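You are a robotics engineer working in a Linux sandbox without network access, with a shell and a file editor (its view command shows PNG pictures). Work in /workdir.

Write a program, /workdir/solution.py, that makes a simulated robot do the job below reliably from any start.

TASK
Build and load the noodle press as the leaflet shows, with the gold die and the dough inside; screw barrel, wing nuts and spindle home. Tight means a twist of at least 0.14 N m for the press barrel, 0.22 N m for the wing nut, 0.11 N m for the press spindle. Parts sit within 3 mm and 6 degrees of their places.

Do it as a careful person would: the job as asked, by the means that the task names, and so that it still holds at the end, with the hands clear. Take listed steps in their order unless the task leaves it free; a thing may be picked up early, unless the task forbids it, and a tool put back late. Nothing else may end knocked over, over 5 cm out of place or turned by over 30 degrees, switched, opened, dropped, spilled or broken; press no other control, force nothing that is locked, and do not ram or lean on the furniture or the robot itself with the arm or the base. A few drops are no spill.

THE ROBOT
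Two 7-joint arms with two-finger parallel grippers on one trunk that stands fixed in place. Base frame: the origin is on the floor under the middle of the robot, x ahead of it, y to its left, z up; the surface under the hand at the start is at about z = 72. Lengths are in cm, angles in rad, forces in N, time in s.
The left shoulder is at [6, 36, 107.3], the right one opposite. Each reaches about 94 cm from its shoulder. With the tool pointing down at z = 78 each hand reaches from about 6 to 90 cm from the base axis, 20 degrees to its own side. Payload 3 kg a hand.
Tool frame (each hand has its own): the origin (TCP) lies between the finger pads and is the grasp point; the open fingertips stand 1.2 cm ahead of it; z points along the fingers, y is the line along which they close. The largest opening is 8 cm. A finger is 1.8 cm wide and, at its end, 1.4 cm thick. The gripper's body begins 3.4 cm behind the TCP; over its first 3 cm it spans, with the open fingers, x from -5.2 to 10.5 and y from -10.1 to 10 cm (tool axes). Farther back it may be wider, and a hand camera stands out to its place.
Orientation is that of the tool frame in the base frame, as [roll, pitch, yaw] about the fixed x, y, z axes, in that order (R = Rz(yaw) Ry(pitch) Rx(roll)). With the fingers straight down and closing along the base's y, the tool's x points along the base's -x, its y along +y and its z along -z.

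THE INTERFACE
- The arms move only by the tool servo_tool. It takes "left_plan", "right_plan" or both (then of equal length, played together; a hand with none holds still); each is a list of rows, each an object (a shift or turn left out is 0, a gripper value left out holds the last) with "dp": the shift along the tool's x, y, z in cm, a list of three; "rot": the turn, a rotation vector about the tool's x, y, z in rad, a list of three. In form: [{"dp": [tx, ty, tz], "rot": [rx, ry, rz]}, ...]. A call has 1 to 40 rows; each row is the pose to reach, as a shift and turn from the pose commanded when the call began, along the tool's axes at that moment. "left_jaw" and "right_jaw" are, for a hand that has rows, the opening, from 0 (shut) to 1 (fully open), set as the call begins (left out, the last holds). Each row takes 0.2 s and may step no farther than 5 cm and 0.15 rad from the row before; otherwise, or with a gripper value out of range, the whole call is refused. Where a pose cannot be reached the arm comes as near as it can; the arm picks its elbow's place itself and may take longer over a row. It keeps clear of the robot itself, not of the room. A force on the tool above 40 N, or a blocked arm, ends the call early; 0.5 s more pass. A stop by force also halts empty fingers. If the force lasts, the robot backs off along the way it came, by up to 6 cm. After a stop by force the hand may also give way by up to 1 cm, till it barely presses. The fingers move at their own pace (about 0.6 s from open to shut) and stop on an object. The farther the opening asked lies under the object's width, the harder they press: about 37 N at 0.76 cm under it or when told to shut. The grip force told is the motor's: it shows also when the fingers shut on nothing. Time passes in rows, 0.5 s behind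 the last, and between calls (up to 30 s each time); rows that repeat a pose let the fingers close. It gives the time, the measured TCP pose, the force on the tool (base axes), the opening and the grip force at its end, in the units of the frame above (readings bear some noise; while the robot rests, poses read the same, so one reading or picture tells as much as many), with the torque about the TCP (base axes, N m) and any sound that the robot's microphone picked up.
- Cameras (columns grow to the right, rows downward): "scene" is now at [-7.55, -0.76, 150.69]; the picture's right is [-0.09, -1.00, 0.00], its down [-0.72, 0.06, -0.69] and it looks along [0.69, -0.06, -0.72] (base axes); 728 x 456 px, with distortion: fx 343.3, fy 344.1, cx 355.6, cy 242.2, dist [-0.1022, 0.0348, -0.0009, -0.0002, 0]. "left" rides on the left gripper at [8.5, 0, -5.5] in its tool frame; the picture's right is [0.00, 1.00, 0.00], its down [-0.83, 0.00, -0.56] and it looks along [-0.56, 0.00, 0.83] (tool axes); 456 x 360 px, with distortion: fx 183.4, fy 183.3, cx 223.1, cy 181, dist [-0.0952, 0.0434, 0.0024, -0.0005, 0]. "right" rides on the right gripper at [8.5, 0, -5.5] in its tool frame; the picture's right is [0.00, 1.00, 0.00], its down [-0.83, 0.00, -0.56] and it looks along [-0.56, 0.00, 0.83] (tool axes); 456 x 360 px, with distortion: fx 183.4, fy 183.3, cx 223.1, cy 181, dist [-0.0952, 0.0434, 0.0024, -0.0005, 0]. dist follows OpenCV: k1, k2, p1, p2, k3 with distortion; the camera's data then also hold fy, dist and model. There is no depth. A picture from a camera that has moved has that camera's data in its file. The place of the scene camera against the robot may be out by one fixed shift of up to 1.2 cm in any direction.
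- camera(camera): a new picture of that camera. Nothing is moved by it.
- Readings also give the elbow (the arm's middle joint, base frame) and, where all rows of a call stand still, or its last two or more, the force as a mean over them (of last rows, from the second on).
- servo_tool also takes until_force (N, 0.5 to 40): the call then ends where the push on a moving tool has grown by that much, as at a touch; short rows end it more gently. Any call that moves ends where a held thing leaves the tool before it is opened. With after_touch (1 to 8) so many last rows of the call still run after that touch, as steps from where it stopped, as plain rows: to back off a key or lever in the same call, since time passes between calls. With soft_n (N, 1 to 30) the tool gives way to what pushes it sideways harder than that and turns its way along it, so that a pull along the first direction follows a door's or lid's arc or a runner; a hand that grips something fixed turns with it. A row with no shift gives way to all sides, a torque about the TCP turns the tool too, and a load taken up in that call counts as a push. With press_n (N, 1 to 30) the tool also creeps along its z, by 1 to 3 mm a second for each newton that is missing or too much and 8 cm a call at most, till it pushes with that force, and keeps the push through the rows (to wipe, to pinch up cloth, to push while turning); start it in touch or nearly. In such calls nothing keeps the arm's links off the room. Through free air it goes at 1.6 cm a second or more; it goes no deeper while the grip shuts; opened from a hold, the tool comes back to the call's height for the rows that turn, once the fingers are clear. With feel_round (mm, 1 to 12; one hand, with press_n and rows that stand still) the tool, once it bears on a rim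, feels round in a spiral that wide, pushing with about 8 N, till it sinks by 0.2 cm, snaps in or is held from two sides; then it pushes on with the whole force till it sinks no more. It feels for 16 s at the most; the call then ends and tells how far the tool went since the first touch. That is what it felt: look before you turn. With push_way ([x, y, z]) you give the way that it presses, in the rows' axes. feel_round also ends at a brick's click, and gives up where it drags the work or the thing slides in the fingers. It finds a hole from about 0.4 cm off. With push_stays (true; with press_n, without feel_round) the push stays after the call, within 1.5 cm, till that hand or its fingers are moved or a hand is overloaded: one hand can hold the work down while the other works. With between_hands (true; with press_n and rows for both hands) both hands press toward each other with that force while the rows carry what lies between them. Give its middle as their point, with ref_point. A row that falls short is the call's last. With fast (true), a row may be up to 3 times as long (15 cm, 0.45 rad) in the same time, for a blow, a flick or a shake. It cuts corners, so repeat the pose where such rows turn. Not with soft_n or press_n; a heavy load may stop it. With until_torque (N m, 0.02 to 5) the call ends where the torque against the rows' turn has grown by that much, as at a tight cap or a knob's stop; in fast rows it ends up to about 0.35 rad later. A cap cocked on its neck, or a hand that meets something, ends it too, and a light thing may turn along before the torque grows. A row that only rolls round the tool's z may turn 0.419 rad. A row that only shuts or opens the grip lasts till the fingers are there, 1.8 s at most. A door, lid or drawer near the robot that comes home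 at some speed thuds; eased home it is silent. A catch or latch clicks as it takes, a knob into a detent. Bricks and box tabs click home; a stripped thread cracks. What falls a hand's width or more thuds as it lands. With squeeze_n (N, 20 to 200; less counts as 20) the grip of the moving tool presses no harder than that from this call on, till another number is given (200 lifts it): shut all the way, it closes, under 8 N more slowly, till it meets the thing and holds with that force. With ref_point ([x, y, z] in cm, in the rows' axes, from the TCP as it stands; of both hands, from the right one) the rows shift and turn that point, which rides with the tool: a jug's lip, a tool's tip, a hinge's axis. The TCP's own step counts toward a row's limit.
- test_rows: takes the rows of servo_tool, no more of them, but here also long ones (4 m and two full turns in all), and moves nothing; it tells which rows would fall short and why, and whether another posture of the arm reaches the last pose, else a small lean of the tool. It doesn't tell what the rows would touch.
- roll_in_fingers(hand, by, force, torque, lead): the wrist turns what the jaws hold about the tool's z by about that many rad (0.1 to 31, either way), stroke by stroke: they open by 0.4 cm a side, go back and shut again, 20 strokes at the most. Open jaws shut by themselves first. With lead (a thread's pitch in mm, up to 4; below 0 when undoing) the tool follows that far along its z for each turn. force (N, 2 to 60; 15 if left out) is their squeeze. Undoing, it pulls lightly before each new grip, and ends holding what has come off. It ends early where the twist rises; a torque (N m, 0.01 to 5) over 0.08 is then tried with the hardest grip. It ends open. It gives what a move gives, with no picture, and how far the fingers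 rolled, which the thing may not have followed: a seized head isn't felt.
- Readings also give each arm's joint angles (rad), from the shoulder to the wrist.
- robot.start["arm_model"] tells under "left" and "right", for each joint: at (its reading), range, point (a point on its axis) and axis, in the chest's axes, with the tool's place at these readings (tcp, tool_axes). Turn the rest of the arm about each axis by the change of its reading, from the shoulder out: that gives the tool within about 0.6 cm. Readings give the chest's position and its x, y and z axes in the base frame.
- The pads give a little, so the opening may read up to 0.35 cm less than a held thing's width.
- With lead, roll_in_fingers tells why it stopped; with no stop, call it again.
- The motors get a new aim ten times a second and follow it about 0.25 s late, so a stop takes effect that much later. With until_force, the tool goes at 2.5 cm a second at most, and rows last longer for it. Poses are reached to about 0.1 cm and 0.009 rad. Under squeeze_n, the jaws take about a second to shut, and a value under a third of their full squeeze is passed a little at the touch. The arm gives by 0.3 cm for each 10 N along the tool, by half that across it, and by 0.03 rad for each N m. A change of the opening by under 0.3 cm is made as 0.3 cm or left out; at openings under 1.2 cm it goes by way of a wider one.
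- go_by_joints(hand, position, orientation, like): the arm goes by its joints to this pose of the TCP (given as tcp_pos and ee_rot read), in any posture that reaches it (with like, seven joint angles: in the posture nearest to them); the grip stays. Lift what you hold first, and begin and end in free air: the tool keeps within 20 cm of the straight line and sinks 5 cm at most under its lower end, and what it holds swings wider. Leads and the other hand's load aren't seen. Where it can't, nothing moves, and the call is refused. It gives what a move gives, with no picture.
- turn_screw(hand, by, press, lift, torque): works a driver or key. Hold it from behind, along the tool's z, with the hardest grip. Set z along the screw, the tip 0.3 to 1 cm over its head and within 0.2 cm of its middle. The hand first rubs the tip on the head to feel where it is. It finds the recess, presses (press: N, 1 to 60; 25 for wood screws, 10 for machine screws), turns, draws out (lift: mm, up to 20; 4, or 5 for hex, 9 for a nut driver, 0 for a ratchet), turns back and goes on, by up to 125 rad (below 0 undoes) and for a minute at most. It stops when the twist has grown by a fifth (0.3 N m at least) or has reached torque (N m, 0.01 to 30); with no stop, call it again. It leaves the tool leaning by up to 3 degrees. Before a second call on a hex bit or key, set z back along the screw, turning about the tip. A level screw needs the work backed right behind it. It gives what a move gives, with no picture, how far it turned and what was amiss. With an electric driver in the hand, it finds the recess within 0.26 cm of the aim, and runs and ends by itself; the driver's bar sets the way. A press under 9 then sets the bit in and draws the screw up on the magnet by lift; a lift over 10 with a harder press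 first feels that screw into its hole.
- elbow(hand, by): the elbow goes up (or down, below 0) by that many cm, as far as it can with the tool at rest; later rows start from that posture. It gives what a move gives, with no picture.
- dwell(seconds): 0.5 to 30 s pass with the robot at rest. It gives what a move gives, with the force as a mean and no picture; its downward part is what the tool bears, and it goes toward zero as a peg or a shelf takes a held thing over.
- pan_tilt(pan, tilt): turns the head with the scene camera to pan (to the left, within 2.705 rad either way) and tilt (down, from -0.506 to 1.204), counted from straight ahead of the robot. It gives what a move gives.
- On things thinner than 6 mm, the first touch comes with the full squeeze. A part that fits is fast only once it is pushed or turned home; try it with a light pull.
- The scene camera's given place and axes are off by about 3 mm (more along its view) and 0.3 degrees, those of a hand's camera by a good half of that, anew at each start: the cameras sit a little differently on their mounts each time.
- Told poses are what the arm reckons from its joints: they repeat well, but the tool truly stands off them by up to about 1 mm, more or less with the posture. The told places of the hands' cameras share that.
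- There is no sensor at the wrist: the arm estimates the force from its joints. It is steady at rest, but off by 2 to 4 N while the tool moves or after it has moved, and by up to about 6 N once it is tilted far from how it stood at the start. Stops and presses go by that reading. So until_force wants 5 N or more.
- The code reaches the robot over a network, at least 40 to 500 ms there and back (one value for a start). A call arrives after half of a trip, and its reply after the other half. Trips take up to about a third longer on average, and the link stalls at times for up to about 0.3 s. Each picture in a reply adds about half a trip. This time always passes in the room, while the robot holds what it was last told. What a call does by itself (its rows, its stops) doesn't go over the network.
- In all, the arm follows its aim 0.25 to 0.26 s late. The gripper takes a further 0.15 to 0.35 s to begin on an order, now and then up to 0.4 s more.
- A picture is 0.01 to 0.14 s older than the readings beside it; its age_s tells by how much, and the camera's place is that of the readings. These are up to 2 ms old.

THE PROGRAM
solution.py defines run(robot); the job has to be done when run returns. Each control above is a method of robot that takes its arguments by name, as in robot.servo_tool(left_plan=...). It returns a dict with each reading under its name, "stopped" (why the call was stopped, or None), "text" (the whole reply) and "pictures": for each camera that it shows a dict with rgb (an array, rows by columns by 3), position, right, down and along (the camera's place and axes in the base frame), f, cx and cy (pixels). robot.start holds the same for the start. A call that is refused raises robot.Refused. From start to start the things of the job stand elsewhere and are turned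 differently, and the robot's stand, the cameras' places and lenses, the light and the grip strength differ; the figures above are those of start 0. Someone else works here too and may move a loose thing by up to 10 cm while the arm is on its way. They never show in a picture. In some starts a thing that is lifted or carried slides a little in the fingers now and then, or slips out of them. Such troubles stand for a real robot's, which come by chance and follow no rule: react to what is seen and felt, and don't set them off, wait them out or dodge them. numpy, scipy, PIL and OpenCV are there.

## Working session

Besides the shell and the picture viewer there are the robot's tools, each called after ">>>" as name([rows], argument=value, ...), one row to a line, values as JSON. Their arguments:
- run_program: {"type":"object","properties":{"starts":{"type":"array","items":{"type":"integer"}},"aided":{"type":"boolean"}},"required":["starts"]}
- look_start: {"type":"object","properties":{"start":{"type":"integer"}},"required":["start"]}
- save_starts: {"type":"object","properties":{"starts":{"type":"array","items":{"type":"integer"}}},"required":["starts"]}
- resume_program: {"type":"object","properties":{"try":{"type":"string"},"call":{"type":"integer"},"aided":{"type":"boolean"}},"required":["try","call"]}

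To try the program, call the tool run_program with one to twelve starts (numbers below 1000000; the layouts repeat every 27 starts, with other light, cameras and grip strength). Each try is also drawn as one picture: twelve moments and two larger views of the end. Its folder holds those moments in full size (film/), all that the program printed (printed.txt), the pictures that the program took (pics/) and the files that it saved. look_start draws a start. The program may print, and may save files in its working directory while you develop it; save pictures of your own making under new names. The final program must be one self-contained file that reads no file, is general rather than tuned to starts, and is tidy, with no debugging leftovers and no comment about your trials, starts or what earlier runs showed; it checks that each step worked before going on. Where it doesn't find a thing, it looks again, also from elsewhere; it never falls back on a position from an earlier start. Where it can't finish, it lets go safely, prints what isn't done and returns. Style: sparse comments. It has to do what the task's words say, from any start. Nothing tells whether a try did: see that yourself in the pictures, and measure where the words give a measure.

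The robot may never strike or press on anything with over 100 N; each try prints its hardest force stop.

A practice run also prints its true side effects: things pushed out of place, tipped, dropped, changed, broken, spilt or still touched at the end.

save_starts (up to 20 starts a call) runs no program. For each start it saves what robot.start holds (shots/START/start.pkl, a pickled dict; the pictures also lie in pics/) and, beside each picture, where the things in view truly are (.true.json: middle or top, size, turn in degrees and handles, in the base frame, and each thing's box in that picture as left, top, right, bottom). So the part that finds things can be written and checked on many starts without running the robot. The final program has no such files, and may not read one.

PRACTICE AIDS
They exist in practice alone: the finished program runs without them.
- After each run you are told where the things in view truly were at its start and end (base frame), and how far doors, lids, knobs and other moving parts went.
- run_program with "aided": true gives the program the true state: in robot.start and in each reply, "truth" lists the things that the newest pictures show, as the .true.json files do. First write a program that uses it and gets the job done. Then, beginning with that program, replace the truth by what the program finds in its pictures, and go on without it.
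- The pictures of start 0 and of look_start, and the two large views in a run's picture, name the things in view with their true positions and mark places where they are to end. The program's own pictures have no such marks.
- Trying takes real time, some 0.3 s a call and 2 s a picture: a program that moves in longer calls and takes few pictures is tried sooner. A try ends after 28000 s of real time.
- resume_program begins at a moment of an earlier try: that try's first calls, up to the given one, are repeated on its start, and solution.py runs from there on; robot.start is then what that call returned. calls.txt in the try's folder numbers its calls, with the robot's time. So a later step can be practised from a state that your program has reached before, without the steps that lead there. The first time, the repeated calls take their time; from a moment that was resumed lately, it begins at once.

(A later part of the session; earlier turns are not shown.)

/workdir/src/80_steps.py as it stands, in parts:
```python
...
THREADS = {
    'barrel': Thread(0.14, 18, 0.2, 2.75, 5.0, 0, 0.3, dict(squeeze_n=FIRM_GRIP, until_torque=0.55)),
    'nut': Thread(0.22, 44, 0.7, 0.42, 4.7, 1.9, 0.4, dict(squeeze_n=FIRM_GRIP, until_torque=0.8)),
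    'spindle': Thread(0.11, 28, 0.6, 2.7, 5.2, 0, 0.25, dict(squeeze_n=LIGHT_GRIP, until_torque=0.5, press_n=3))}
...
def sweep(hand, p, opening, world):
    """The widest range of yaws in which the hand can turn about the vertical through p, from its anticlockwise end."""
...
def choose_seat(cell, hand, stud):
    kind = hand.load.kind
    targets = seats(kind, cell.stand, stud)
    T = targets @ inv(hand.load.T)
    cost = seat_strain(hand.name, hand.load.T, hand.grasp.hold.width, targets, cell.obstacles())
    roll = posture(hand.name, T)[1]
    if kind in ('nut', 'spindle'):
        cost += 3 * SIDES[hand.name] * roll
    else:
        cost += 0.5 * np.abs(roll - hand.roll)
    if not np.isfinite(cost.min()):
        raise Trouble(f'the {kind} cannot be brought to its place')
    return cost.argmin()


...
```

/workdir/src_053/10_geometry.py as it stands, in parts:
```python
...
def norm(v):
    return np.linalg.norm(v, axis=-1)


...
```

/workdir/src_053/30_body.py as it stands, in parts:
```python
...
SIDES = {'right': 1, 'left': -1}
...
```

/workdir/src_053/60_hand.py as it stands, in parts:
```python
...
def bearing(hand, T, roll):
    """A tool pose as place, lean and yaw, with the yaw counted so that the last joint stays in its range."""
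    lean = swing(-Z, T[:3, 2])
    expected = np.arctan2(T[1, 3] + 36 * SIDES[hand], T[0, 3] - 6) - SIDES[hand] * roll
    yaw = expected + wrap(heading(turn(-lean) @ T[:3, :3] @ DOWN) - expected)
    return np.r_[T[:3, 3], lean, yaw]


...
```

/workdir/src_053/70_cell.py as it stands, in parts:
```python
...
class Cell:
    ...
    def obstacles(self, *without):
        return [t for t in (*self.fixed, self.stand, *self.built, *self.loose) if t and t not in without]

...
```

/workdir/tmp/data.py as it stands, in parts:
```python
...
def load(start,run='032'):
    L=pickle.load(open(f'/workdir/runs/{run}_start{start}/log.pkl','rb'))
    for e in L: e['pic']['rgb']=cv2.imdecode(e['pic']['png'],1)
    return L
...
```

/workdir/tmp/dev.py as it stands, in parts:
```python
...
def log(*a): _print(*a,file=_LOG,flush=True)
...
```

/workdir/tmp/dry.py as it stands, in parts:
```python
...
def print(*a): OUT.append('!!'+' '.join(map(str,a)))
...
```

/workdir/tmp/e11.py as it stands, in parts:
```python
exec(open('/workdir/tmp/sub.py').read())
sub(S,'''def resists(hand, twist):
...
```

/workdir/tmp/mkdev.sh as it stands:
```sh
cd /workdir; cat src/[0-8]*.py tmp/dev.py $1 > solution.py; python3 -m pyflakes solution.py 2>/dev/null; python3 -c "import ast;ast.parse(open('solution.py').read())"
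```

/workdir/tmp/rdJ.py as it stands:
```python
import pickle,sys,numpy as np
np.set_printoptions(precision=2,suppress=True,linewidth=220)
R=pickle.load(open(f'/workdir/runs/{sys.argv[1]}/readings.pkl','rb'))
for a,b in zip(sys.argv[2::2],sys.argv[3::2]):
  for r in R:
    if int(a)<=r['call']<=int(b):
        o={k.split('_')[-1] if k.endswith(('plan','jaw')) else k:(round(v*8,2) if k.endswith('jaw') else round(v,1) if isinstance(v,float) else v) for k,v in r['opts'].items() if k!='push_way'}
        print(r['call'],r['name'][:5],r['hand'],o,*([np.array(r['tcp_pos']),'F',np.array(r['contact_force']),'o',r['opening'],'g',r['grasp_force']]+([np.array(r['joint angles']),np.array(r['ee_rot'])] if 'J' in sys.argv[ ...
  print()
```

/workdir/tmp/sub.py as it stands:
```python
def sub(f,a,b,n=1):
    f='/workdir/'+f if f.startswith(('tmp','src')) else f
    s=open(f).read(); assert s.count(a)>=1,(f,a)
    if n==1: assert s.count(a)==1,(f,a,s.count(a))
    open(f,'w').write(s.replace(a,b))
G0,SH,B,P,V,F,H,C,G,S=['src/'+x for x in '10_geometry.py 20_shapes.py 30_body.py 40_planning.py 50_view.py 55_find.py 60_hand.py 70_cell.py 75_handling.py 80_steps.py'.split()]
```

```bash
cd /workdir; cat > tmp/t40.py <<'EOF'
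import pickle,glob,sys,numpy as np
np.set_printoptions(precision=2,suppress=True,linewidth=200)
for d in sorted(glob.glob('runs/05[123]_start*')):
    try: L=pickle.load(open(d+'/log.pkl','rb'))
    except Exception as e: continue
    last={}
    rows=[]
    for i,v in enumerate(L):
        T={t['name']:t for t in v['truth']}
        if 'noodle cup' in T and 'press stand' in T and abs(T['noodle cup']['centre'][2]-75.4)<0.15:
            rows.append((i,np.array(T['noodle cup']['centre'][:2])-T['press stand']['centre'][:2]))
    if rows:
        s=[l for l in open(d+'/log.txt') if 'seated cup' in l]
        print(d,rows[0][0],rows[0][1],rows[-1][0],rows[-1][1],'%.2f'%np.linalg.norm(rows[-1][1]),'|',s[-1].split('seated cup')[1].strip()[:90] if s else '')
EOF
python3 tmp/t40.py; python3 - <<'EOF'
import pickle
L=pickle.load(open('/workdir/runs/053_start131/log.pkl','rb'))
print(L[-1]['truth'])
EOF
```

```text
runs/051_start56 25 [0. 0.] 93 [0. 0.] 0.00 | 0.96 [76.89 -3.83 75.42] t1 ERR [-0.01 -0.03  0.02] t0 [0.05 0.03 0.02]
runs/051_start58 23 [ 0.  -0.1] 79 [0.1 0. ] 0.10 | 0.95 [77.21 -7.94 75.39] t1 ERR [ 0.01 -0.04 -0.01] t0 [ 0.07 -0.03 -0.01]
runs/051_start59 51 [0.  0.1] 140 [-0.1 -0.1] 0.14 | 0.88 [74.19 -9.69 75.48] t0 ERR [-0.01 -0.09  0.08] t0 [0.02 0.01 0.08]
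runs/051_start61 30 [0. 0.] 76 [0. 0.] 0.00 | 0.91 [74.19 -8.5  75.45] t1 ERR [-0.01  0.    0.05] t0 [ 0.02 -0.02  0.05]
runs/051_start63 11 [0. 0.] 78 [0.  0.1] 0.10 | 0.93 [77.46 -3.05 75.33] t1 ERR [-0.04 -0.05 -0.07] t0 [-0.02 -0.03 -0.07]
runs/051_start64 11 [0.1 0. ] 69 [0.1 0. ] 0.10 | 0.91 [77.51 -2.91 75.39] t1 ERR [-0.09  0.09 -0.01] t0 [ 0.09  0.04 -0.01]
runs/051_start65 32 [0.1 0.1] 96 [0.  0.1] 0.10 | 0.89 [75.56 -6.37 75.48] t1 ERR [-0.04  0.03  0.08] t0 [0.03 0.05 0.08]
runs/051_start66 13 [0.  0.1] 72 [ 0.  -0.1] 0.10 | 0.87 [ 77.52 -12.83  75.43] t1 ERR [0.02 0.07 0.03] t0 [0.02 0.1  0.03]
runs/051_start72 11 [ 0.  -0.1] 76 [ 0.  -0.1] 0.10 | 0.93 [77.46 -3.08 75.43] t1 ERR [-0.04  0.02  0.03] t0 [ 0.01 -0.04  0.03]
runs/051_start75 31 [0. 0.] 118 [0.  0.1] 0.10 | 0.92 [75.24 -3.34 75.32] t1 ERR [-0.06  0.06 -0.08] t0 [-0.02 -0.03 -0.08]
runs/051_start78 21 [0. 0.] 81 [0.1 0. ] 0.10 | 0.85 [ 76.69 -10.42  75.47] t0 ERR [ 0.09 -0.22  0.07] t0 [-0.01 -0.02  0.07]
runs/052_start100 30 [0.1 0.1] 84 [-0.1 -0.1] 0.14 | 0.88 [76.55 -3.91 75.39] t1 ERR [-0.05 -0.01 -0.01] t0 [ 0.05  0.05 -0.01]
runs/052_start102 30 [0. 0.] 87 [-0.1  0. ] 0.10 | 0.93 [75.39 -5.23 75.42] t1 ERR [ 0.09 -0.13  0.02] t0 [0.04 0.06 0.02]
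runs/052_start105 42 [0.  0.1] 95 [ 0.  -0.1] 0.10 | 0.89 [74.65 -9.11 75.39] t1 ERR [-0.05 -0.11 -0.01] t0 [ 0.03  0.01 -0.01]
runs/052_start81 16 [ 0.  -0.1] 82 [ 0.  -0.2] 0.20 | 0.93 [75.08  1.66 75.42] t1 ERR [-0.12 -0.04  0.02] t0 [-0.01 -0.11  0.02]
runs/052_start82 22 [0.1 0.2] 79 [0.1 0.2] 0.22 | 0.90 [77.06 -5.11 75.4 ] t1 ERR [-0.14 -0.11 -0.  ] t0 [ 0.03  0.06 -0.  ]
runs/052_start83 25 [ 0.1 -0.1] 92 [-0.1  0. ] 0.10 | 0.91 [75.5  -4.01 75.41] t1 ERR [-0.1   0.09  0.01] t0 [ 0.05 -0.01  0.01]
runs/052_start85 69 [-0.1  0. ] 355 [0. 0.] 0.00 | 0.95 [74.66 -4.89 75.47] t1 ERR [ 0.06 -0.09  0.07] t0 [-0.03 -0.01  0.07]
runs/052_start86 19 [0.1 0.2] 77 [-0.1 -0.1] 0.14 | 0.91 [76.24 -9.63 75.43] t1 ERR [-0.06 -0.13  0.03] t0 [0.04 0.11 0.03]
runs/052_start88 52 [ 0.  -0.1] 106 [ 0.1 -0.1] 0.14 | 0.95 [73.82 -8.37 75.4 ] t1 ERR [0.02 0.03 0.  ] t0 [ 0.04 -0.05  0.  ]
runs/052_start92 25 [0. 0.] 85 [-0.1  0. ] 0.10 | 0.88 [73.66 -4.2  75.46] t1 ERR [0.06 0.1  0.06] t0 [0.08 0.02 0.06]
runs/052_start96 19 [0.  0.2] 79 [0.1 0.1] 0.14 | 0.86 [75.09 -2.46 75.45] t1 ERR [-0.01 -0.06  0.05] t0 [0.09 0.11 0.05]
runs/053_start111 11 [0.  0.1] 66 [ 0.1 -0.1] 0.14 | 0.86 [77.45 -3.04 75.36] t1 ERR [-0.05 -0.14 -0.04] t0 [-0.04  0.03 -0.04]
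runs/053_start114 11 [0.  0.2] 62 [-0.1 -0.1] 0.14 | 0.86 [77.49 -2.91 75.46] t1 ERR [-0.01 -0.11  0.06] t0 [0.04 0.1  0.06]
runs/053_start116 18 [0.1 0.1] 84 [-0.1 -0.1] 0.14 | 0.86 [76.47  0.06 75.35] t1 ERR [-0.03 -0.14 -0.05] t0 [ 0.08  0.11 -0.05]
runs/053_start121 11 [0.  0.1] 68 [ 0.  -0.1] 0.10 | 0.89 [77.53 -2.98 75.41] t1 ERR [ 0.03 -0.08  0.01] t0 [0.01 0.05 0.01]
runs/053_start122 13 [ 0.  -0.1] 97 [ 0.1 -0.2] 0.22 | 0.94 [77.42 -3.16 75.41] t1 ERR [-0.08 -0.06  0.01] t0 [ 0.02 -0.09  0.01]
runs/053_start124 14 [0.1 0.1] 74 [ 0.  -0.1] 0.10 | 0.90 [ 77.49 -10.26  75.51] t0 ERR [-0.01 -0.06  0.11] t0 [0.05 0.06 0.11]
runs/053_start125 14 [0. 0.] 88 [0. 0.] 0.00 | 0.94 [77.28 -9.9  75.45] t1 ERR [-0.02  0.    0.05] t0 [-0.    0.01  0.05]
runs/053_start128 13 [0. 0.] 77 [0. 0.] 0.00 | 0.92 [77.52 -3.01 75.39] t0 ERR [ 0.02 -0.01 -0.01] t0 [-0.03 -0.03 -0.01]
runs/053_start130 19 [ 0.  -0.1] 73 [ 0.  -0.1] 0.10 | 0.92 [76.47 -0.18 75.38] t1 ERR [-0.03  0.02 -0.02] t0 [ 0.05 -0.07 -0.02]
runs/053_start131 13 [0.  0.1] 78 [0.1 0.2] 0.22 | 0.88 [77.49 -2.99 75.4 ] t1 ERR [-0.01 -0.09 -0.  ] t0 [ 0.04  0.05 -0.  ]
runs/053_start133 14 [0.1 0.1] 70 [-0.2 -0.1] 0.22 | 0.87 [77.57 -3.01 75.44] t0 ERR [-0.03 -0.11  0.04] t0 [0.06 0.01 0.04]
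runs/053_start134 19 [ 0.1 -0.1] 77 [0.1 0. ] 0.10 | 0.89 [ 77.46 -12.02  75.42] t0 ERR [-0.14 -0.02  0.02] t0 [0.08 0.01 0.02]
[{'name': 'press bridge', 'centre': [77.6, -3.0, 80.0], 'size': [17.6, 5.8, 1.6], 'yaw': 89.0, 'tilt': 0, 'foot_top_z': [79.2, 80.8]}, {'name': 'noodle cup', 'centre': [77.7, -2.8, 75.4], 'size': [5.8, 5.5, 3.6], 'yaw': 108.0, 'tilt': 0, 'foot_top_z': [73.6, 77.2]}, {'name': 'noodle dough roll', 'centre': [77.5, -3.1, 82.8], 'size': [3.0, 2.9, 3.2], 'yaw': -80.0, 'tilt': 0, 'foot_top_z': [81.2, 84.4]}, {'name': 'piston', 'centre': [77.7, -3.0, 85.9], 'size': [3.2, 3.2, 3.0], 'yaw': 122.0, 'tilt': 0, 'foot_top_z': [84.4, 87.4]}, {'name': 'press yoke', 'centre': [77.5, -2.9, 88.8], 'size': [17.6, 3.0, 1.2], 'yaw': -91.0, 'tilt': 0, 'foot_top_z': [88.2, 89.4]}, {'name': 'press barrel', 'centre': [77.6, -3.0, 83.1], 'size': [5.3, 5.3, 5.8], 'yaw': 146.0, 'tilt': 0, 'foot_top_z': [80.2, 86.0]}, {'name': 'wing nut', 'centre': [77.7, 4.0, 90.4], 'size': [3.8, 1.7, 2.1], 'yaw': 55.0, 'tilt': 0, 'foot_top_z': [89.4, 91.5]}, {'name': 'wing nut', 'centre': [77.5, -10.0, 90.4], 'size': [3.8, 1.7, 2.1], 'yaw': -3.0, 'tilt': 0, 'foot_top_z': [89.4, 91.5]}, {'name': 'press spindle', 'centre': [77.5, -2.9, 90.6], 'size': [4.5, 3.9, 6.3], 'yaw': 32.0, 'tilt': 0, 'foot_top_z': [87.5, 93.8]}, {'name': 'press stand', 'centre': [77.6, -3.0, 81.7], 'size': [20.0, 11.0, 18.3], 'yaw': -91.0, 'tilt': 0, 'foot_top_z': [72.6, 90.9]}, {'name': 'noodle press kit board', 'centre': [73.0, -3.0, 73.7], 'size': [64.0, 30.0, 3.4], 'yaw': -90.0, 'tilt': 0, 'foot_top_z': [72.0, 75.4]}, {'name': 'noodle press leaflet', 'centre': [108.1, 3.7, 85.3], 'size': [42.0, 19.3, 26.5], 'yaw': -75.0, 'tilt': 0, 'foot_top_z': [72.0, 98.5]}, {'name': 'ribbon die', 'centre': [64.0, 22.0, 73.1],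 'size': [3.6, 3.6, 1.0], 'yaw': -90.0, 'tilt': 0, 'foot_top_z': [72.6, 73.6]}]
```

```bash
cd /workdir; for s in 114 125 130; do echo == $s; grep -n -B4 -A4 'force on\|40 N\|above' runs/053_start$s/log.txt | cut -c1-230 | head -30; done; grep -h 'heard' runs/053_start*/log.txt | sort | uniq -c
```

```text
== 114
56- 177 #81 v22 held barrel 0.68 [77.46 -2.95 86.22] t0 ERR [0.06 0.05 0.02] t0 155.47 [-0.03  0.04 -0.05] 0.80
57- 177 #81 v22 stand stand 0.63 [77.48 -2.99 72.65] t0 y-90.0 ERR [-0.02  0.01] t0 y-90 180.65
58- 181 #83 v22 lower barrel 0.54 [77.55 -3.   83.64] t0 [-0.9, 1.0, 1.5]
59- 181 #83 v22 sweep barrel 2.68 0.43
60:   > stop: stopped in row 6 (right hand): the force on the tool passed its limit at 40 N (the readings are from after the stop); the commanded pose is now the measured one
61- 195 #89 v22 stroke barrel 0.00 -0.10 3.98 26.10  [-0.07  0.03  2.94] [-5.9, 2.2, 5.7]
62- 204 #93 v22 stroke barrel 2.00 -0.07 3.94 25.50  [0.05 0.   2.95] [-3.3, 4.0, -1.3]
63- 210 #96 v22 stroke barrel 4.02 -0.23 4.01 26.30  [ 0.04 -0.02  2.89] [-3.9, 1.1, -1.0]
64- 216 #98 v22 stroke barrel 6.05 0.08 4.05 25.60  [ 0.04 -0.03  2.9 ] [-1.3, 1.7, 2.6]
== 125
90- 323 #153 v37 held barrel 0.67 [77.18 -9.87 86.21] t0 ERR [-0.02  0.03  0.01] t0 155.51 [-0.01  0.05 -0.01] 0.75
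91- 323 #153 v37 stand stand 0.63 [77.32 -9.92 72.6 ] t0 y-88.9 ERR [ 0.02 -0.02] t0 y-89 189.12
92- 328 #157 v37 lower barrel 0.50 [77.34 -9.87 83.6 ] t0 [-0.7, -2.1, 2.6]
93- 328 #157 v37 sweep barrel 2.75 0.45
94:   > stop: stopped in row 6 (right hand): the force on the tool passed its limit at 40 N (the readings are from after the stop); the commanded pose is now the measured one
95- 340 #163 v37 stroke barrel 0.00 -0.09 3.94 29.90  [0.03 0.03 3.06] [-2.0, -2.3, 6.5]
96- 349 #168 v37 stroke barrel 2.03 -0.09 4.00 30.80  [-0.07 -0.07  2.94] [0.2, -1.9, -0.7]
97- 354 #170 v37 stroke barrel 4.11 -0.14 3.97 30.80  [-0.01  0.03  2.83] [0.0, 0.3, -1.7]
98- 359 #172 v37 stroke barrel 6.19 -0.01 3.97 30.60  [-0.03  0.    2.86] [-0.5, -1.0, -1.0]
== 130
185- 673 #320 v55 look nut 0.67 [66.03 -7.94 73.42] t90 ERR [-0.07 -0.04  0.02] t90 y75
186- 675 #322 v56 both nut 0.64 [66.04 -7.98 73.42] t90 ERR [-0.06 -0.08  0.02] t90 y75 0.66 0.62
187- 675 #322 v56 move nut 15.23 [66.04 -7.98 73.42] t90 right hold((0, 0, -0.25), 1.56, '') [ 66.69 -15.13  73.99]
188- 689 #325 v56 grip nut 1.40 41.30 [-0.04  0.1  -0.08]
189:   > stop: stopped in row 1 (right hand): the force on the tool passed its limit at 40 N (the readings are from after the stop); the commanded pose is now the measured one
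190- 700 #332 v57 look nut 0.82 [ 66.73 -15.53  73.42] t90 ERR [-0.17  0.07  0.02] t90 y22
191- 702 #334 v58 both nut 0.83 [ 66.77 -15.52  73.42] t90 ERR [-0.13  0.08  0.02] t90 y22 0.81 0.84
192- 702 #334 v58 move nut 23.29 [ 66.77 -15.52  73.42] t90 right hold((0, 0, 0.75), 3.7, 'tip') [ 62.59 -15.81  74.76]
193- 709 #337 v58 grip nut 3.62 41.50 [ 0.01 -0.04  0.02]
      1    > ['heard: thud']
```

```bash
cd /workdir; python3 tmp/rdJ.py 053_start114 82 94; python3 tmp/rdJ.py 053_start125 156 166; python3 tmp/rdJ.py 053_start130 323 330; grep -h 'sweep barrel' runs/05[23]_start*/log.txt | awk '{print $6,$7}' | tr '\n' ';'; grep -n 'stop: .*40 N' -B3 runs/052_start86/log.txt | cut -c1-200
```

```text
82 servo right {'plan': 2} [77.41 -2.98 87.02] F [-0.5  1.5 -1. ] o 4.05 g 37.0 [ 0.46  1.05 -0.04  0.95  0.05  1.15  1.48] [ 3.14 -0.01  2.08] 
83 servo right {'until_force': 7.0, 'plan': 8} [77.49 -2.98 85.96] F [-0.9  1.   1.5] o 4.05 g 37.0 [ 0.46  1.07 -0.04  0.94  0.05  1.13  1.48] [ 3.14 -0.01  2.08] stopped in row 8 (right hand): the force on the tool changed by as muc
84 servo right {'plan': 12, 'jaw': 5.0} [77.45 -3.03 86.06] F [-1.1  1.1 -1.1] o 5.03 g 0.1 [ 0.4   1.06  0.06  0.94 -0.06  1.14  0.77] [-3.14  0.    2.83] stopped in row 6 (right hand): the force on the tool passed its limit 
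85 servo right {'plan': 20} [77.52 -3.02 86.07] F [-3.5 -2.3  1.4] o 5.03 g 0.0 [ 0.2   1.12  0.46  0.92 -0.44  1.19 -1.93] [ 3.14  0.   -0.62] 
86 servo right {'plan': 2} [77.53 -2.87 86.13] F [3.5 3.1 1.9] o 5.03 g 0.1 [ 0.19  1.12  0.47  0.92 -0.46  1.18 -2.07] [-3.14 -0.   -0.47] 
87 servo right {'plan': 1} [77.36 -2.91 86.13] F [0.9 3.1 3.9] o 5.03 g 0.0 [ 0.19  1.11  0.48  0.93 -0.46  1.18 -2.09] [-3.14  0.   -0.46] 
88 servo right {'plan': 1} [77.41 -2.94 86.1 ] F [-7.4  2.   5.7] o 5.03 g 0.0 [ 0.19  1.11  0.47  0.94 -0.47  1.17 -2.09] [ 3.14 -0.01 -0.45] 
89 servo right {'squeeze_n': 28, 'until_torque': 0.6, 'plan': 9, 'jaw': 0.0} [77.41 -2.96 86.04] F [-5.9  2.2  5.7] o 3.98 g 26.1 [ 0.33  1.07  0.18  0.95 -0.17  1.14 -0.19] [ 3.13  0.   -2.46] 
90 servo right {'plan': 7, 'jaw': 5.0} [77.47 -3.02 85.8 ] F [-7.5  2.5  0.6] o 4.96 g 0.1 [ 0.19  1.11  0.45  0.95 -0.45  1.15 -2.09] [-3.13 -0.01 -0.46] 
91 servo right {'plan': 1} [77.48 -3.04 85.79] F [-7.4  1.7 -2.5] o 4.96 g 0.1 [ 0.2   1.12  0.45  0.93 -0.44  1.18 -2.09] [-3.14  0.   -0.47] 
92 servo right {'plan': 1} [77.52 -2.95 85.98] F [-6.2  1.9 -4.5] o 4.96 g 0.1 [ 0.2   1.12  0.45  0.92 -0.44  1.18 -2.09] [-3.14  0.   -0.46] 
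93 servo right {'squeeze_n': 28, 'until_torque': 0.6, 'plan': 9, 'jaw': 0.0} [77.53 -2.99 86.05] F [-3.3  4.  -1.3] o 3.94 g 25.5 [ 0.35  1.08  0.16  0.92 -0.15  1.16 -0.17] [ 3.13 -0.01 -2.48] 
94 servo right {'plan': 8, 'jaw': 5.0} [77.47 -3.04 86.17] F [-5.2  0.4 -0.4] o 4.96 g 0.1 [ 0.21  1.11  0.44  0.93 -0.42  1.18 -2.11] [ 3.14  0.   -0.45] 

156 servo right {'plan': 1} [ 77.29 -10.02  86.84] F [-1.1 -0.6 -2. ] o 4.09 g 30.7 [ 0.44  0.91 -0.13  1.22  0.13  1.02  1.33] [ 3.14 -0.    2.1 ] 
157 servo right {'until_force': 8.0, 'plan': 8} [77.3 -9.9 85.9] F [-0.7 -2.1  2.6] o 4.09 g 31.1 [ 0.44  0.93 -0.13  1.2   0.12  1.02  1.32] [ 3.14 -0.    2.11] 
158 servo right {'plan': 12, 'jaw': 5.0} [77.26 -9.86 85.68] F [ 0.6 -1.2 -2.4] o 4.99 g 0.0 [ 0.35  0.92 -0.01  1.22  0.01  1.    0.65] [3.14 0.   2.84] stopped in row 6 (right hand): the force on the tool passed its limit 
159 servo right {'plan': 22} [ 77.37 -10.05  86.02] F [-1.1 -0.9 -7.6] o 4.99 g 0.2 [ 0.05  0.98  0.47  1.19 -0.45  1.07 -2.06] [ 3.14 -0.   -0.54] 
160 servo right {'plan': 2} [77.32 -9.89 86.27] F [-0.3 -1.5 -0.7] o 4.99 g 0.0 [ 0.04  0.99  0.49  1.18 -0.46  1.08 -2.18] [ 3.14  0.   -0.41] 
161 servo right {'plan': 1} [77.33 -9.9  86.27] F [-0.7 -0.4  4.4] o 4.99 g 0.1 [ 0.04  0.98  0.49  1.19 -0.46  1.07 -2.18] [-3.14 -0.   -0.41] 
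162 servo right {'plan': 1} [77.36 -9.9  86.26] F [-0.1 -0.7  6. ] o 4.99 g 0.0 [ 0.04  0.99  0.49  1.19 -0.46  1.08 -2.19] [ 3.14 -0.   -0.4 ] 
163 servo right {'squeeze_n': 28, 'until_torque': 0.6, 'plan': 9, 'jaw': 0.0} [77.35 -9.89 86.16] F [-2.  -2.3  6.5] o 3.94 g 29.9 [ 0.25  0.93  0.15  1.2  -0.14  1.02 -0.31] [ 3.14  0.   -2.42] 
164 servo right {'plan': 8, 'jaw': 5.0} [77.26 -9.99 85.61] F [ 2.4 -2.2 -1.5] o 5.05 g 0.1 [ 0.04  0.99  0.48  1.19 -0.45  1.06 -2.2 ] [ 3.14  0.   -0.39] 
165 servo right {'plan': 1} [77.25 -9.93 85.79] F [ 2.5 -2.1 -3.1] o 5.05 g 0.1 [ 0.04  0.99  0.48  1.18 -0.45  1.08 -2.2 ] [ 3.14  0.01 -0.39] 
166 servo right {'plan': 1} [77.4  -9.77 86.15] F [-0.6 -0.1 -7. ] o 5.05 g 0.1 [ 0.04  0.98  0.48  1.19 -0.45  1.06 -2.2 ] [-3.13  0.   -0.39] 

323 servo right {'plan': 2, 'jaw': 4.94} [65.7  -7.91 79.1 ] F [ 0.7 -1.3 -1.9] o 4.9 g 0.0 [ 0.67  0.73 -0.23  1.82  0.33  0.54 -0.44] [-3.14  0.09 -2.48] 
324 servo right {'until_force': 7.9, 'plan': 14} [65.75 -7.8  73.92] F [ 0.  -0.8 -1. ] o 4.9 g 0.1 [ 0.66  0.85 -0.22  1.77  0.38  0.48 -0.47] [-3.14  0.09 -2.49] 
325 servo right {'squeeze_n': 200, 'plan': 2, 'jaw': 0.0} [65.76 -7.81 73.92] F [ 0.6 -1.2 -1.4] o 1.4 g 41.3 [ 0.66  0.85 -0.22  1.77  0.38  0.48 -0.47] [-3.14  0.09 -2.49] 
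326 servo right {'plan': 2} [65.82 -7.8  77.02] F [ 0.5 -1.6 -1.8] o 1.4 g 41.5 [ 0.67  0.78 -0.23  1.8   0.36  0.52 -0.45] [-3.14  0.09 -2.49] 
327 servo right {'plan': 5} [ 66.69 -15.11  75.92] F [-0.5  0.8 -0.9] o 1.4 g 42.3 [ 0.58  0.77 -0.24  1.86  0.4   0.47 -0.44] [ 3.14  0.08 -2.64] 
328 servo right {'until_force': 6.4, 'plan': 10} [ 66.73 -15.2   73.85] F [0.6 0.3 1.3] o 1.4 g 41.9 [ 0.57  0.81 -0.23  1.84  0.41  0.45 -0.45] [-3.14  0.08 -2.64] 
329 servo right {'plan': 2, 'jaw': 4.94} [ 66.73 -15.23  73.85] F [-0.6 -0.4  0.6] o 4.25 g 0.0 [ 0.57  0.81 -0.23  1.84  0.4   0.45 -0.45] [-3.14  0.08 -2.64] stopped in row 1 (right hand): the force on the tool passed its limit 
330 servo right {'plan': 2} [ 66.68 -15.21  78.77] F [-0.8 -1.5 -2.2] o 4.21 g 0.1 [ 0.59  0.7  -0.26  1.89  0.37  0.51 -0.42] [-3.14  0.08 -2.64] 

2.88 0.63;2.47 0.22;2.67 0.42;2.45 0.20;2.71 0.46;2.78 0.53;2.43 0.18;2.66 0.36;2.44 0.14;2.64 0.34;2.50 0.20;2.50 0.20;2.73 0.43;2.68 0.43;2.57 0.32;2.73 0.43;2.68 0.43;2.75 0.45;2.75 0.45;2.68 0.43;2.57 0.32;2.68 0.43;2.68 0.43;2.73 0.48;88- 386 #161 v37 stand stand 0.65 [76.21 -9.8  72.61] t0 y-93.2 ERR [ 0.01 -0.1 ] t0 y-93 189.28
89- 393 #165 v37 lower barrel 0.51 [76.22 -9.86 83.61] t0 [-2.3, -1.5, 4.0]
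90- 393 #165 v37 sweep barrel 2.66 0.36
91:   > stop: stopped in row 6 (right hand): the force on the tool passed its limit at 40 N (the readings are from after the stop); the commanded pose is now the measured one
```

```bash
cd /workdir; cat > tmp/e12.py <<'EOF'
exec(open('/workdir/tmp/sub.py').read())
sub(S,'''    if kind in ('nut', 'spindle'):
        cost += 3 * SIDES[hand.name] * roll
    else:
        cost += 0.5 * np.abs(roll - hand.roll)
''','''    cost += 3 * SIDES[hand.name] * roll if kind in ('nut', 'spindle') else 0.5 * np.abs(roll - hand.roll)
    if kind in THREADS:
        first, last = sweep(hand, targets[0, :3, 3] + THREADS[kind].rise * Z, THREADS[kind].opening, cell.obstacles())
        yaws = np.array([bearing(hand.name, *option)[6] for option in zip(T, roll)])
        cost += 50 * ((yaws > first) | (yaws < last))
''')
EOF
python3 tmp/e12.py; grep -l thud runs/053_start*/log.txt; grep -v 'stroke\|more screw\|survey\|again\|out of reach\|elbow\|look \|held \|stand stand\|sweep' runs/053_start122/log.txt | sed -n '/== yoke/,$p' | cut -c1-210
```

```text
runs/053_start122/log.txt
== yoke at call 186
 366 #191 v44 both yoke 1.00 [72.99 18.55 74.43] t0 y-90.1 ERR [-0.01  0.05  0.03] t0 y-90 1.00 0.99
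 366 #191 v44 move yoke 2.72 [72.99 18.55 74.43] t0 y-90.1 left hold((0, 0, 0), 3.0, 'seat') [61.57  9.96 74.  ]
 375 #194 v44 grip yoke 2.99 25.80 [-0.01  0.02 -0.  ]
!! yoke: the yoke slipped in the fingers
 380 #199 v45 lost yoke 0.94 [65.35 16.16 73.68] t6 y-89.8 ERR [ 0.15  0.06 -0.22] t4 y-90 [np.float64(0.9425504156344111), np.float64(-0.04834940054611313), np.float64(-0.01603798599839354)]
== yoke at call 199
 386 #203 v47 both yoke 0.93 [65.21 16.11 73.86] t4 y-89.8 ERR [ 0.01  0.01 -0.04] t4 y-90 0.95 0.95
 398 #208 v49 both yoke 0.97 [65.28 16.01 73.8 ] t4 y-89.9 ERR [ 0.08 -0.09 -0.1 ] t4 y-90 0.99 1.00
 398 #208 v49 move yoke 2.71 [65.28 16.01 73.8 ] t4 y-89.9 right hold((2.5, 0, 0), 3.0, 'seat') False
 405 #211 v49 grip yoke 2.97 26.20 [ 0.02 -0.02 -0.02]
 417 #220 v51 lower yoke 1.90 [77.51 -3.14 90.7 ] t0 y-90.2 [0.7, 2.7, -1.0]
 422 #221 v51 felt yoke -0.09 [77.57 -3.06 88.72] t0 y-89.7 [ 0.06  0.12 -0.09] [0.1, -1.0, 1.5]
 425 #224 v52 seated yoke 0.95 [77.58 -3.1  88.74] t0 y-89.9 ERR [ 0.08 -0.1  -0.06] t0 y-90 [ 0.03  0.03 -0.06]
== nut at call 224
 434 #229 v54 both nut 0.88 [67.65 -0.12 73.42] t90 ERR [0.05 0.08 0.02] t90 y39 0.87 0.89
 434 #229 v54 move nut 10.14 [67.65 -0.12 73.42] t90 left hold((0, 0, -0.25), 1.56, '') [62.91  0.06 74.18]
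 446 #232 v54 grip nut 1.27 26.40 [-0.05 -0.06  0.18]
!! nut: the nut slipped in the fingers
 450 #236 v55 lost nut 0.78 [66.59 -0.4  73.42] t90 ERR [0.09 0.1  0.02] t90 y39 [np.float64(0.783839781179584)]
== nut at call 236
 461 #241 v57 both nut 0.83 [66.52 -0.59 73.42] t90 ERR [ 0.02 -0.09  0.02] t90 y39 0.80 0.86
 461 #241 v57 move nut 7.14 [66.52 -0.59 73.42] t90 right hold((0, 0, -0.25), 1.56, '') [63.08 -0.04 74.08]
 472 #244 v57 grip nut 1.47 26.40 [ 0.06  0.02 -0.06]
 495 #257 v59 both nut 0.78 [62.96 -0.13 73.42] t90 ERR [0.16 0.07 0.02] t90 y-48 0.75 0.81
 495 #257 v59 move nut 16.43 [62.96 -0.13 73.42] t90 left hold((0, 0, 0.75), 3.7, 'tip') [62.32 -0.29 74.76]
 502 #260 v59 grip nut 3.61 25.90 [0.02 0.02 0.11]
!! nut: the nut slipped in the fingers
 509 #265 v60 lost nut 0.66 [62.85  0.67 73.65] t0 ERR [0.15 0.07 0.05] t0 y119 [np.float64(0.6643715192311612)]
== nut at call 265
 517 #271 v62 both nut 0.61 [62.8   0.61 73.65] t0 ERR [0.1  0.01 0.05] t0 y119 0.59 0.69
 517 #271 v62 move nut 0.00 [62.8   0.61 73.65] t0 left hold((0, 0, 0), 3.8, 'seat') False
 525 #274 v62 grip nut 3.75 26.00 [-0.01 -0.08 -0.07]
 538 #282 v63 lower nut 1.59 [77.39  3.89 92.04] t0 [-1.0, 1.0, 1.0]
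 544 #283 v63 felt nut 0.93 [77.44  4.12 91.38] t0 [0.1  0.2  0.93] [-0.3, 0.1, 1.3]
   > stop: stopped in row 11 (left hand): the torque grew by the amount asked; the commanded pose is now the measured one
 633 #319 v64 seated nut 0.68 [77.6   3.99 90.6 ] t0 ERR [ 0.1  -0.01  0.2 ] t0 y-159 [ 0.07 -0.04  0.15]
== nut at call 319
 641 #323 v66 both nut 0.69 [ 56.38 -10.91  72.86] t85 ERR [-0.02  0.09  0.06] t90 y143 0.76 0.67
 652 #328 v68 both nut 0.69 [ 56.27 -11.05  72.91] t88 ERR [-0.13 -0.05  0.11] t90 y143 0.72 0.71
 652 #328 v68 move nut 9.64 [ 56.27 -11.05  72.91] t88 right hold((0, 0, -0.25), 1.56, '') [ 62.59 -24.98  74.55]
 663 #331 v68 grip nut 1.40 25.50 [ 0.06 -0.01  0.  ]
 678 #341 v70 both nut 0.73 [ 62.86 -24.65  73.42] t90 ERR [-0.04 -0.05  0.02] t90 y116 0.71 0.76
 678 #341 v70 move nut 15.74 [ 62.86 -24.65  73.42] t90 right hold((0, 0, 0.75), 3.7, 'tip') [ 62.53 -25.28  74.76]
 686 #344 v70 grip nut 3.63 25.90 [0.04 0.06 0.02]
!! nut: the nut slipped in the fingers
 690 #348 v71 lost nut 0.60 [ 64.1  -24.45  73.3 ] t123 ERR [ 0.   -0.15  0.  ] t123 y128 [np.float64(0.6049899238534099)]
== nut at call 348
 698 #353 v73 both nut 0.65 [ 64.07 -24.38  73.3 ] t123 ERR [-0.03 -0.08  0.  ] t123 y128 0.69 0.67
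 698 #353 v73 move nut 9.89 [ 64.07 -24.38  73.3 ] t123 right hold((0, 0, -0.25), 1.56, '') [ 62.72 -25.13  74.03]
 709 #356 v73 grip nut 1.66 25.70 [-0.    0.05 -0.06]
 723 #365 v75 both nut 0.85 [ 62.75 -25.21  73.42] t90 ERR [-0.05 -0.11  0.02] t90 y106 0.82 0.89
 723 #365 v75 move nut 16.09 [ 62.75 -25.21  73.42] t90 right hold((0, 0, 0.75), 3.7, 'tip') [ 62.58 -26.76  74.76]
 731 #368 v75 grip nut 3.63 25.80 [0.02 0.02 0.02]
 747 #378 v77 both nut 0.62 [ 62.7  -26.68  73.65] t0 ERR [ 0.   -0.08  0.05] t0 y162 0.66 0.65
 747 #378 v77 move nut 0.00 [ 62.7  -26.68  73.65] t0 right hold((0, 0, 0), 3.8, 'seat') False
 754 #381 v77 grip nut 3.75 26.00 [ 0.02  0.03 -0.03]
   > ['heard: thud']
!! nut: the nut slipped in the fingers
 763 #386 v78 lost nut 0.00 [0, np.float64(-0.09013458337700336), np.float64(-0.045969505151844954)]
 768 #390 v80 closely nut 0.70 [ 77.4  -19.33  73.65] t0 ERR [ 0.   -0.13  0.05] t0 y-65
== nut at call 390
 775 #394 v82 both nut 0.66 [ 77.33 -19.35  73.65] t0 ERR [-0.07 -0.15  0.05] t0 y-65 0.69 0.70
 775 #394 v82 move nut 6.40 [ 77.33 -19.35  73.65] t0 right hold((0, 0, 0), 3.8, 'seat') [ 74.6  -20.48  74.5 ]
 783 #397 v82 grip nut 3.75 25.80 [ 0.09 -0.04  0.02]
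 795 #406 v84 both nut 0.65 [ 74.53 -20.6   73.65] t0 ERR [-0.07 -0.2   0.05] t0 y-60 0.69 0.68
 795 #406 v84 move nut 0.00 [ 74.53 -20.6   73.65] t0 right hold((0, 0, 0), 3.8, 'seat') False
 802 #409 v84 grip nut 3.75 26.00 [ 0.02  0.08 -0.  ]
 813 #417 v85 lower nut 1.59 [77.51 -9.88 92.04] t0 [0.1, -0.5, 2.2]
 816 #418 v85 felt nut 0.87 [77.63 -9.86 91.32] t0 [0.21 0.09 0.87] [-0.4, -0.8, 2.8]
   > stop: stopped in row 11 (right hand): the torque grew by the amount asked; the commanded pose is now the measured one
 905 #450 v86 seated nut 0.60 [77.22 -9.97 90.51] t0 ERR [-0.18  0.03  0.11] t0 y-6 [0.04 0.09 0.06]
== spindle at call 450
 914 #455 v88 both spindle 0.54 [ 91.03 -35.55  73.78] t89 ERR [ 0.03  0.05 -0.12] t90 y161 0.53 0.72
 914 #455 v88 move spindle 16.78 [ 91.03 -35.55  73.78] t89 right hold((0, 0, 2.35), 1.6, '') [ 71.6  -25.42  76.79]
 921 #458 v88 grip spindle 1.56 25.60 [ 0.02 -0.02  0.14]
 939 #469 v90 both spindle 0.53 [ 72.15 -28.65  74.53] t90 ERR [ 0.25 -0.55  0.53] t73 y-169 0.57 0.57
 939 #469 v90 move spindle 3.91 [ 72.15 -28.65  74.53] t90 right hold((0, 0, 2.45), 4.2, 'tip') [ 82.22 -29.13  79.05]
 946 #472 v90 grip spindle 4.44 25.70 [ 0.02 -0.03 -0.02]
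 954 #476 v91 block block 0.75 [ 82.55 -29.03  72.55] t0 141.63
 958 #480 v91 lower spindle 2.40 [ 82.51 -28.99  78.3 ] t0 [-1.7, -0.2, 3.1]
 976 #481 v91 felt spindle 2.41 [ 81.97 -28.1   78.31] t0 [-0.58  0.94  2.41] [-2.2, -2.6, 5.7]
 977 #482 v91 lower spindle 2.41 [ 82.01 -28.1   78.31] t0 [-2.0, -0.1, 1.9]
 994 #483 v91 felt spindle 2.40 [ 82.67 -28.32  78.3 ] t0 [0.12 0.7  2.4 ] [-3.7, 3.4, 5.4]
 996 #485 v92 block block 0.71 [ 82.56 -29.01  72.49] t0 136.07
1000 #489 v92 lower spindle 2.49 [ 82.62 -29.    78.39] t0 [-1.3, -1.3, 3.7]
1006 #490 v92 felt spindle -0.11 [ 82.34 -29.08  75.79] t0 [-0.22 -0.06 -0.11] [-3.0, -0.8, 3.0]
1015 #497 v94 both spindle 0.49 [ 82.38 -28.91  75.84] t1 ERR [-0.12 -0.01 -0.06] t0 y125 0.12 0.31
1015 #497 v94 move spindle 0.00 [ 82.38 -28.91  75.84] t1 right hold((0, 0, 2.35), 4.2, 'seat') False
1022 #500 v94 grip spindle 4.42 26.00 [ 0.03  0.02 -0.05]
1041 #512 v96 lower spindle 1.66 [77.42 -3.   92.26] t0 [-1.6, 0.4, 0.2]
1047 #513 v96 felt spindle 0.54 [77.37 -3.09 91.14] t1 [-0.09 -0.18  0.54] [4.1, 0.7, -0.2]
   > stop: stopped in row 13 (right hand): the torque grew by the amount asked; the commanded pose is now the measured one
   > stop: stopped in row 4 (right hand): the torque grew by the amount asked; the commanded pose is now the measured one
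1128 #550 v97 seated spindle 0.76 [77.42 -2.93 90.5 ] t0 ERR [ 0.02 -0.03 -0.1 ] t0 y61 [ 0.01 -0.08 -0.1 ]
!! The press is built and loaded.
```

```bash
cd /workdir; grep -h 'survey\|board board' runs/05[123]_start*/log.txt | awk '$1<60{k=$5; s=$6; if($5=="ribbon"){k="ribbon";s=$7}; if(!(k in m)||s<m[k])m[k]=s; n[k]++; t[k]+=s} END{for(k in m) print k,n[k],m[k],t[k]/n[k]}'; echo; grep -h 'seated' runs/05[123]_start*/log.txt | awk '{k=$5; s=$6; if(!(k in m)||s<m[k])m[k]=s; n[k]++; t[k]+=s} END{for(k in m) print k,n[k],m[k],t[k]/n[k]}'; grep -h 'bore' runs/05[123]_start*/log.txt | awk '{printf "%s(%s) ",$6,$7}'; echo; grep -h '^!!' runs/05[123]_start*/log.txt | sort | uniq -c | sort -rn | cut -c1-150
```

```text
barrel 35 0.50 0.770857
spindle 35 0.30 0.494286
yoke 35 0.91 1.03114
nut 70 0.41 0.672
board 35 0.82 0.876286
dough 35 0.50 0.851429
die 35 0.17 0.916857
piston 35 0.71 0.910286
ribbon 35 0.35 0.996
cup 35 0.98 1.05714
bridge 35 0.94 1.042

spindle 33 0.37 0.573939
yoke 33 0.93 0.997273
barrel 36 0.59 0.649722
nut 66 0.53 0.621364
die 43 0.54 0.813023
piston 34 0.46 0.614706
bridge 33 0.78 0.847273
cup 38 0.85 0.906316
0.16(8) 0.37(8) 0.13(8) 0.16(9) 0.21(8) 0.31(8) 0.13(8) 0.15(9) 0.15(8) 0.09(8) 0.12(8) 0.11(9) 0.09(8) 0.19(8) 0.13(8) 0.23(8) 0.07(8) 0.10(8) 0.11(8) 0.08(8) 0.34(9) 0.11(8) 0.22(8) 0.17(8) 0.33(8) 0.09(8) 0.14(9) 0.13(8) 0.18(8) 0.14(8) 0.37(8) 0.11(8) 0.19(8) 0.12(8) 
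     33 !! The press is built and loaded.
     16 !! preparation: the green board is not in sight
     13 !! yoke: the yoke was not found
     12 !! nut: the nut slipped in the fingers
     11 !! cup: the stand is not where it was
      5 !! die: the die slipped in the fingers
      5 !! barrel: the barrel slipped in the fingers
      3 !! spindle: the spindle slipped in the fingers
      3 !! preparation: the stand is not where it was slid
      3 !! nut: the fingers did not get down beside the nut
      3 !! bridge: the bridge slipped in the fingers
      2 !! preparation: the nut slipped in the fingers
      2 !! preparation: the fingers did not close on the nut as planned
      2 !! nut: the fingers did not close on the nut as planned
      2 !! dough: the fingers did not feel the dough
      2 !! die: the fingers did not get down beside the die
      2 !! cup: the cup is not in its place
      2 !! Not done: cup, bridge, die, barrel, dough, piston, yoke, nut, nut, spindle
      1 !! yoke: the yoke slipped in the fingers
      1 !! spindle: the fingers did not close on the spindle as planned
      1 !! preparation: the spindle slipped in the fingers
      1 !! preparation: the fingers did not get down beside the post
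      1 !! preparation: the arm was stopped: stopped in row 12 (right hand): the force on the tool passed its limit at 53 N (the readings are from aft
      1 !! preparation: the arm was stopped: stopped in row 12 (right hand): the force on the tool passed its limit at 40 N (the readings are from aft
      1 !! dough: the dough slipped out of the fingers
      1 !! dough: the dough is not in the fingers as it was taken
      1 !! cup: the cup slipped in the fingers
      1 !! barrel: the barrel is not tight
      1 !! Not done: yoke, nut, nut, spindle
```

```bash
cd /workdir; bash tmp/mkdev.sh; cp -r src src_054; timeout 500 python3 tmp/dryr.py 0 1 6 2>&1 | tail -5
```

```text
ok 0 6 moves 16 max 28.0 shifts 0 off [0. 0.] 0deg cpu 7s | cup(67,-18):r1 MOVED bridge(82,19):l0 die(69,12):r4 barrel(75,-18):r2 MOVED dough(60,-36):r2 piston(75,-30):r2 yoke(64,15):l4>(64,-16) yoke(65,-16):r0 nut(64,6):r3>(63,4) nut(63,5):l14>(63,5) nut(63,4):l0 nut(59,-36):r28>(60,-32) nut(60,-32):r0 spindle(85,-24):r10>(73,-26) spindle(74,-28):r4>(82,-29) spindle(82,-29):r0 !!The press is built and loaded.
```

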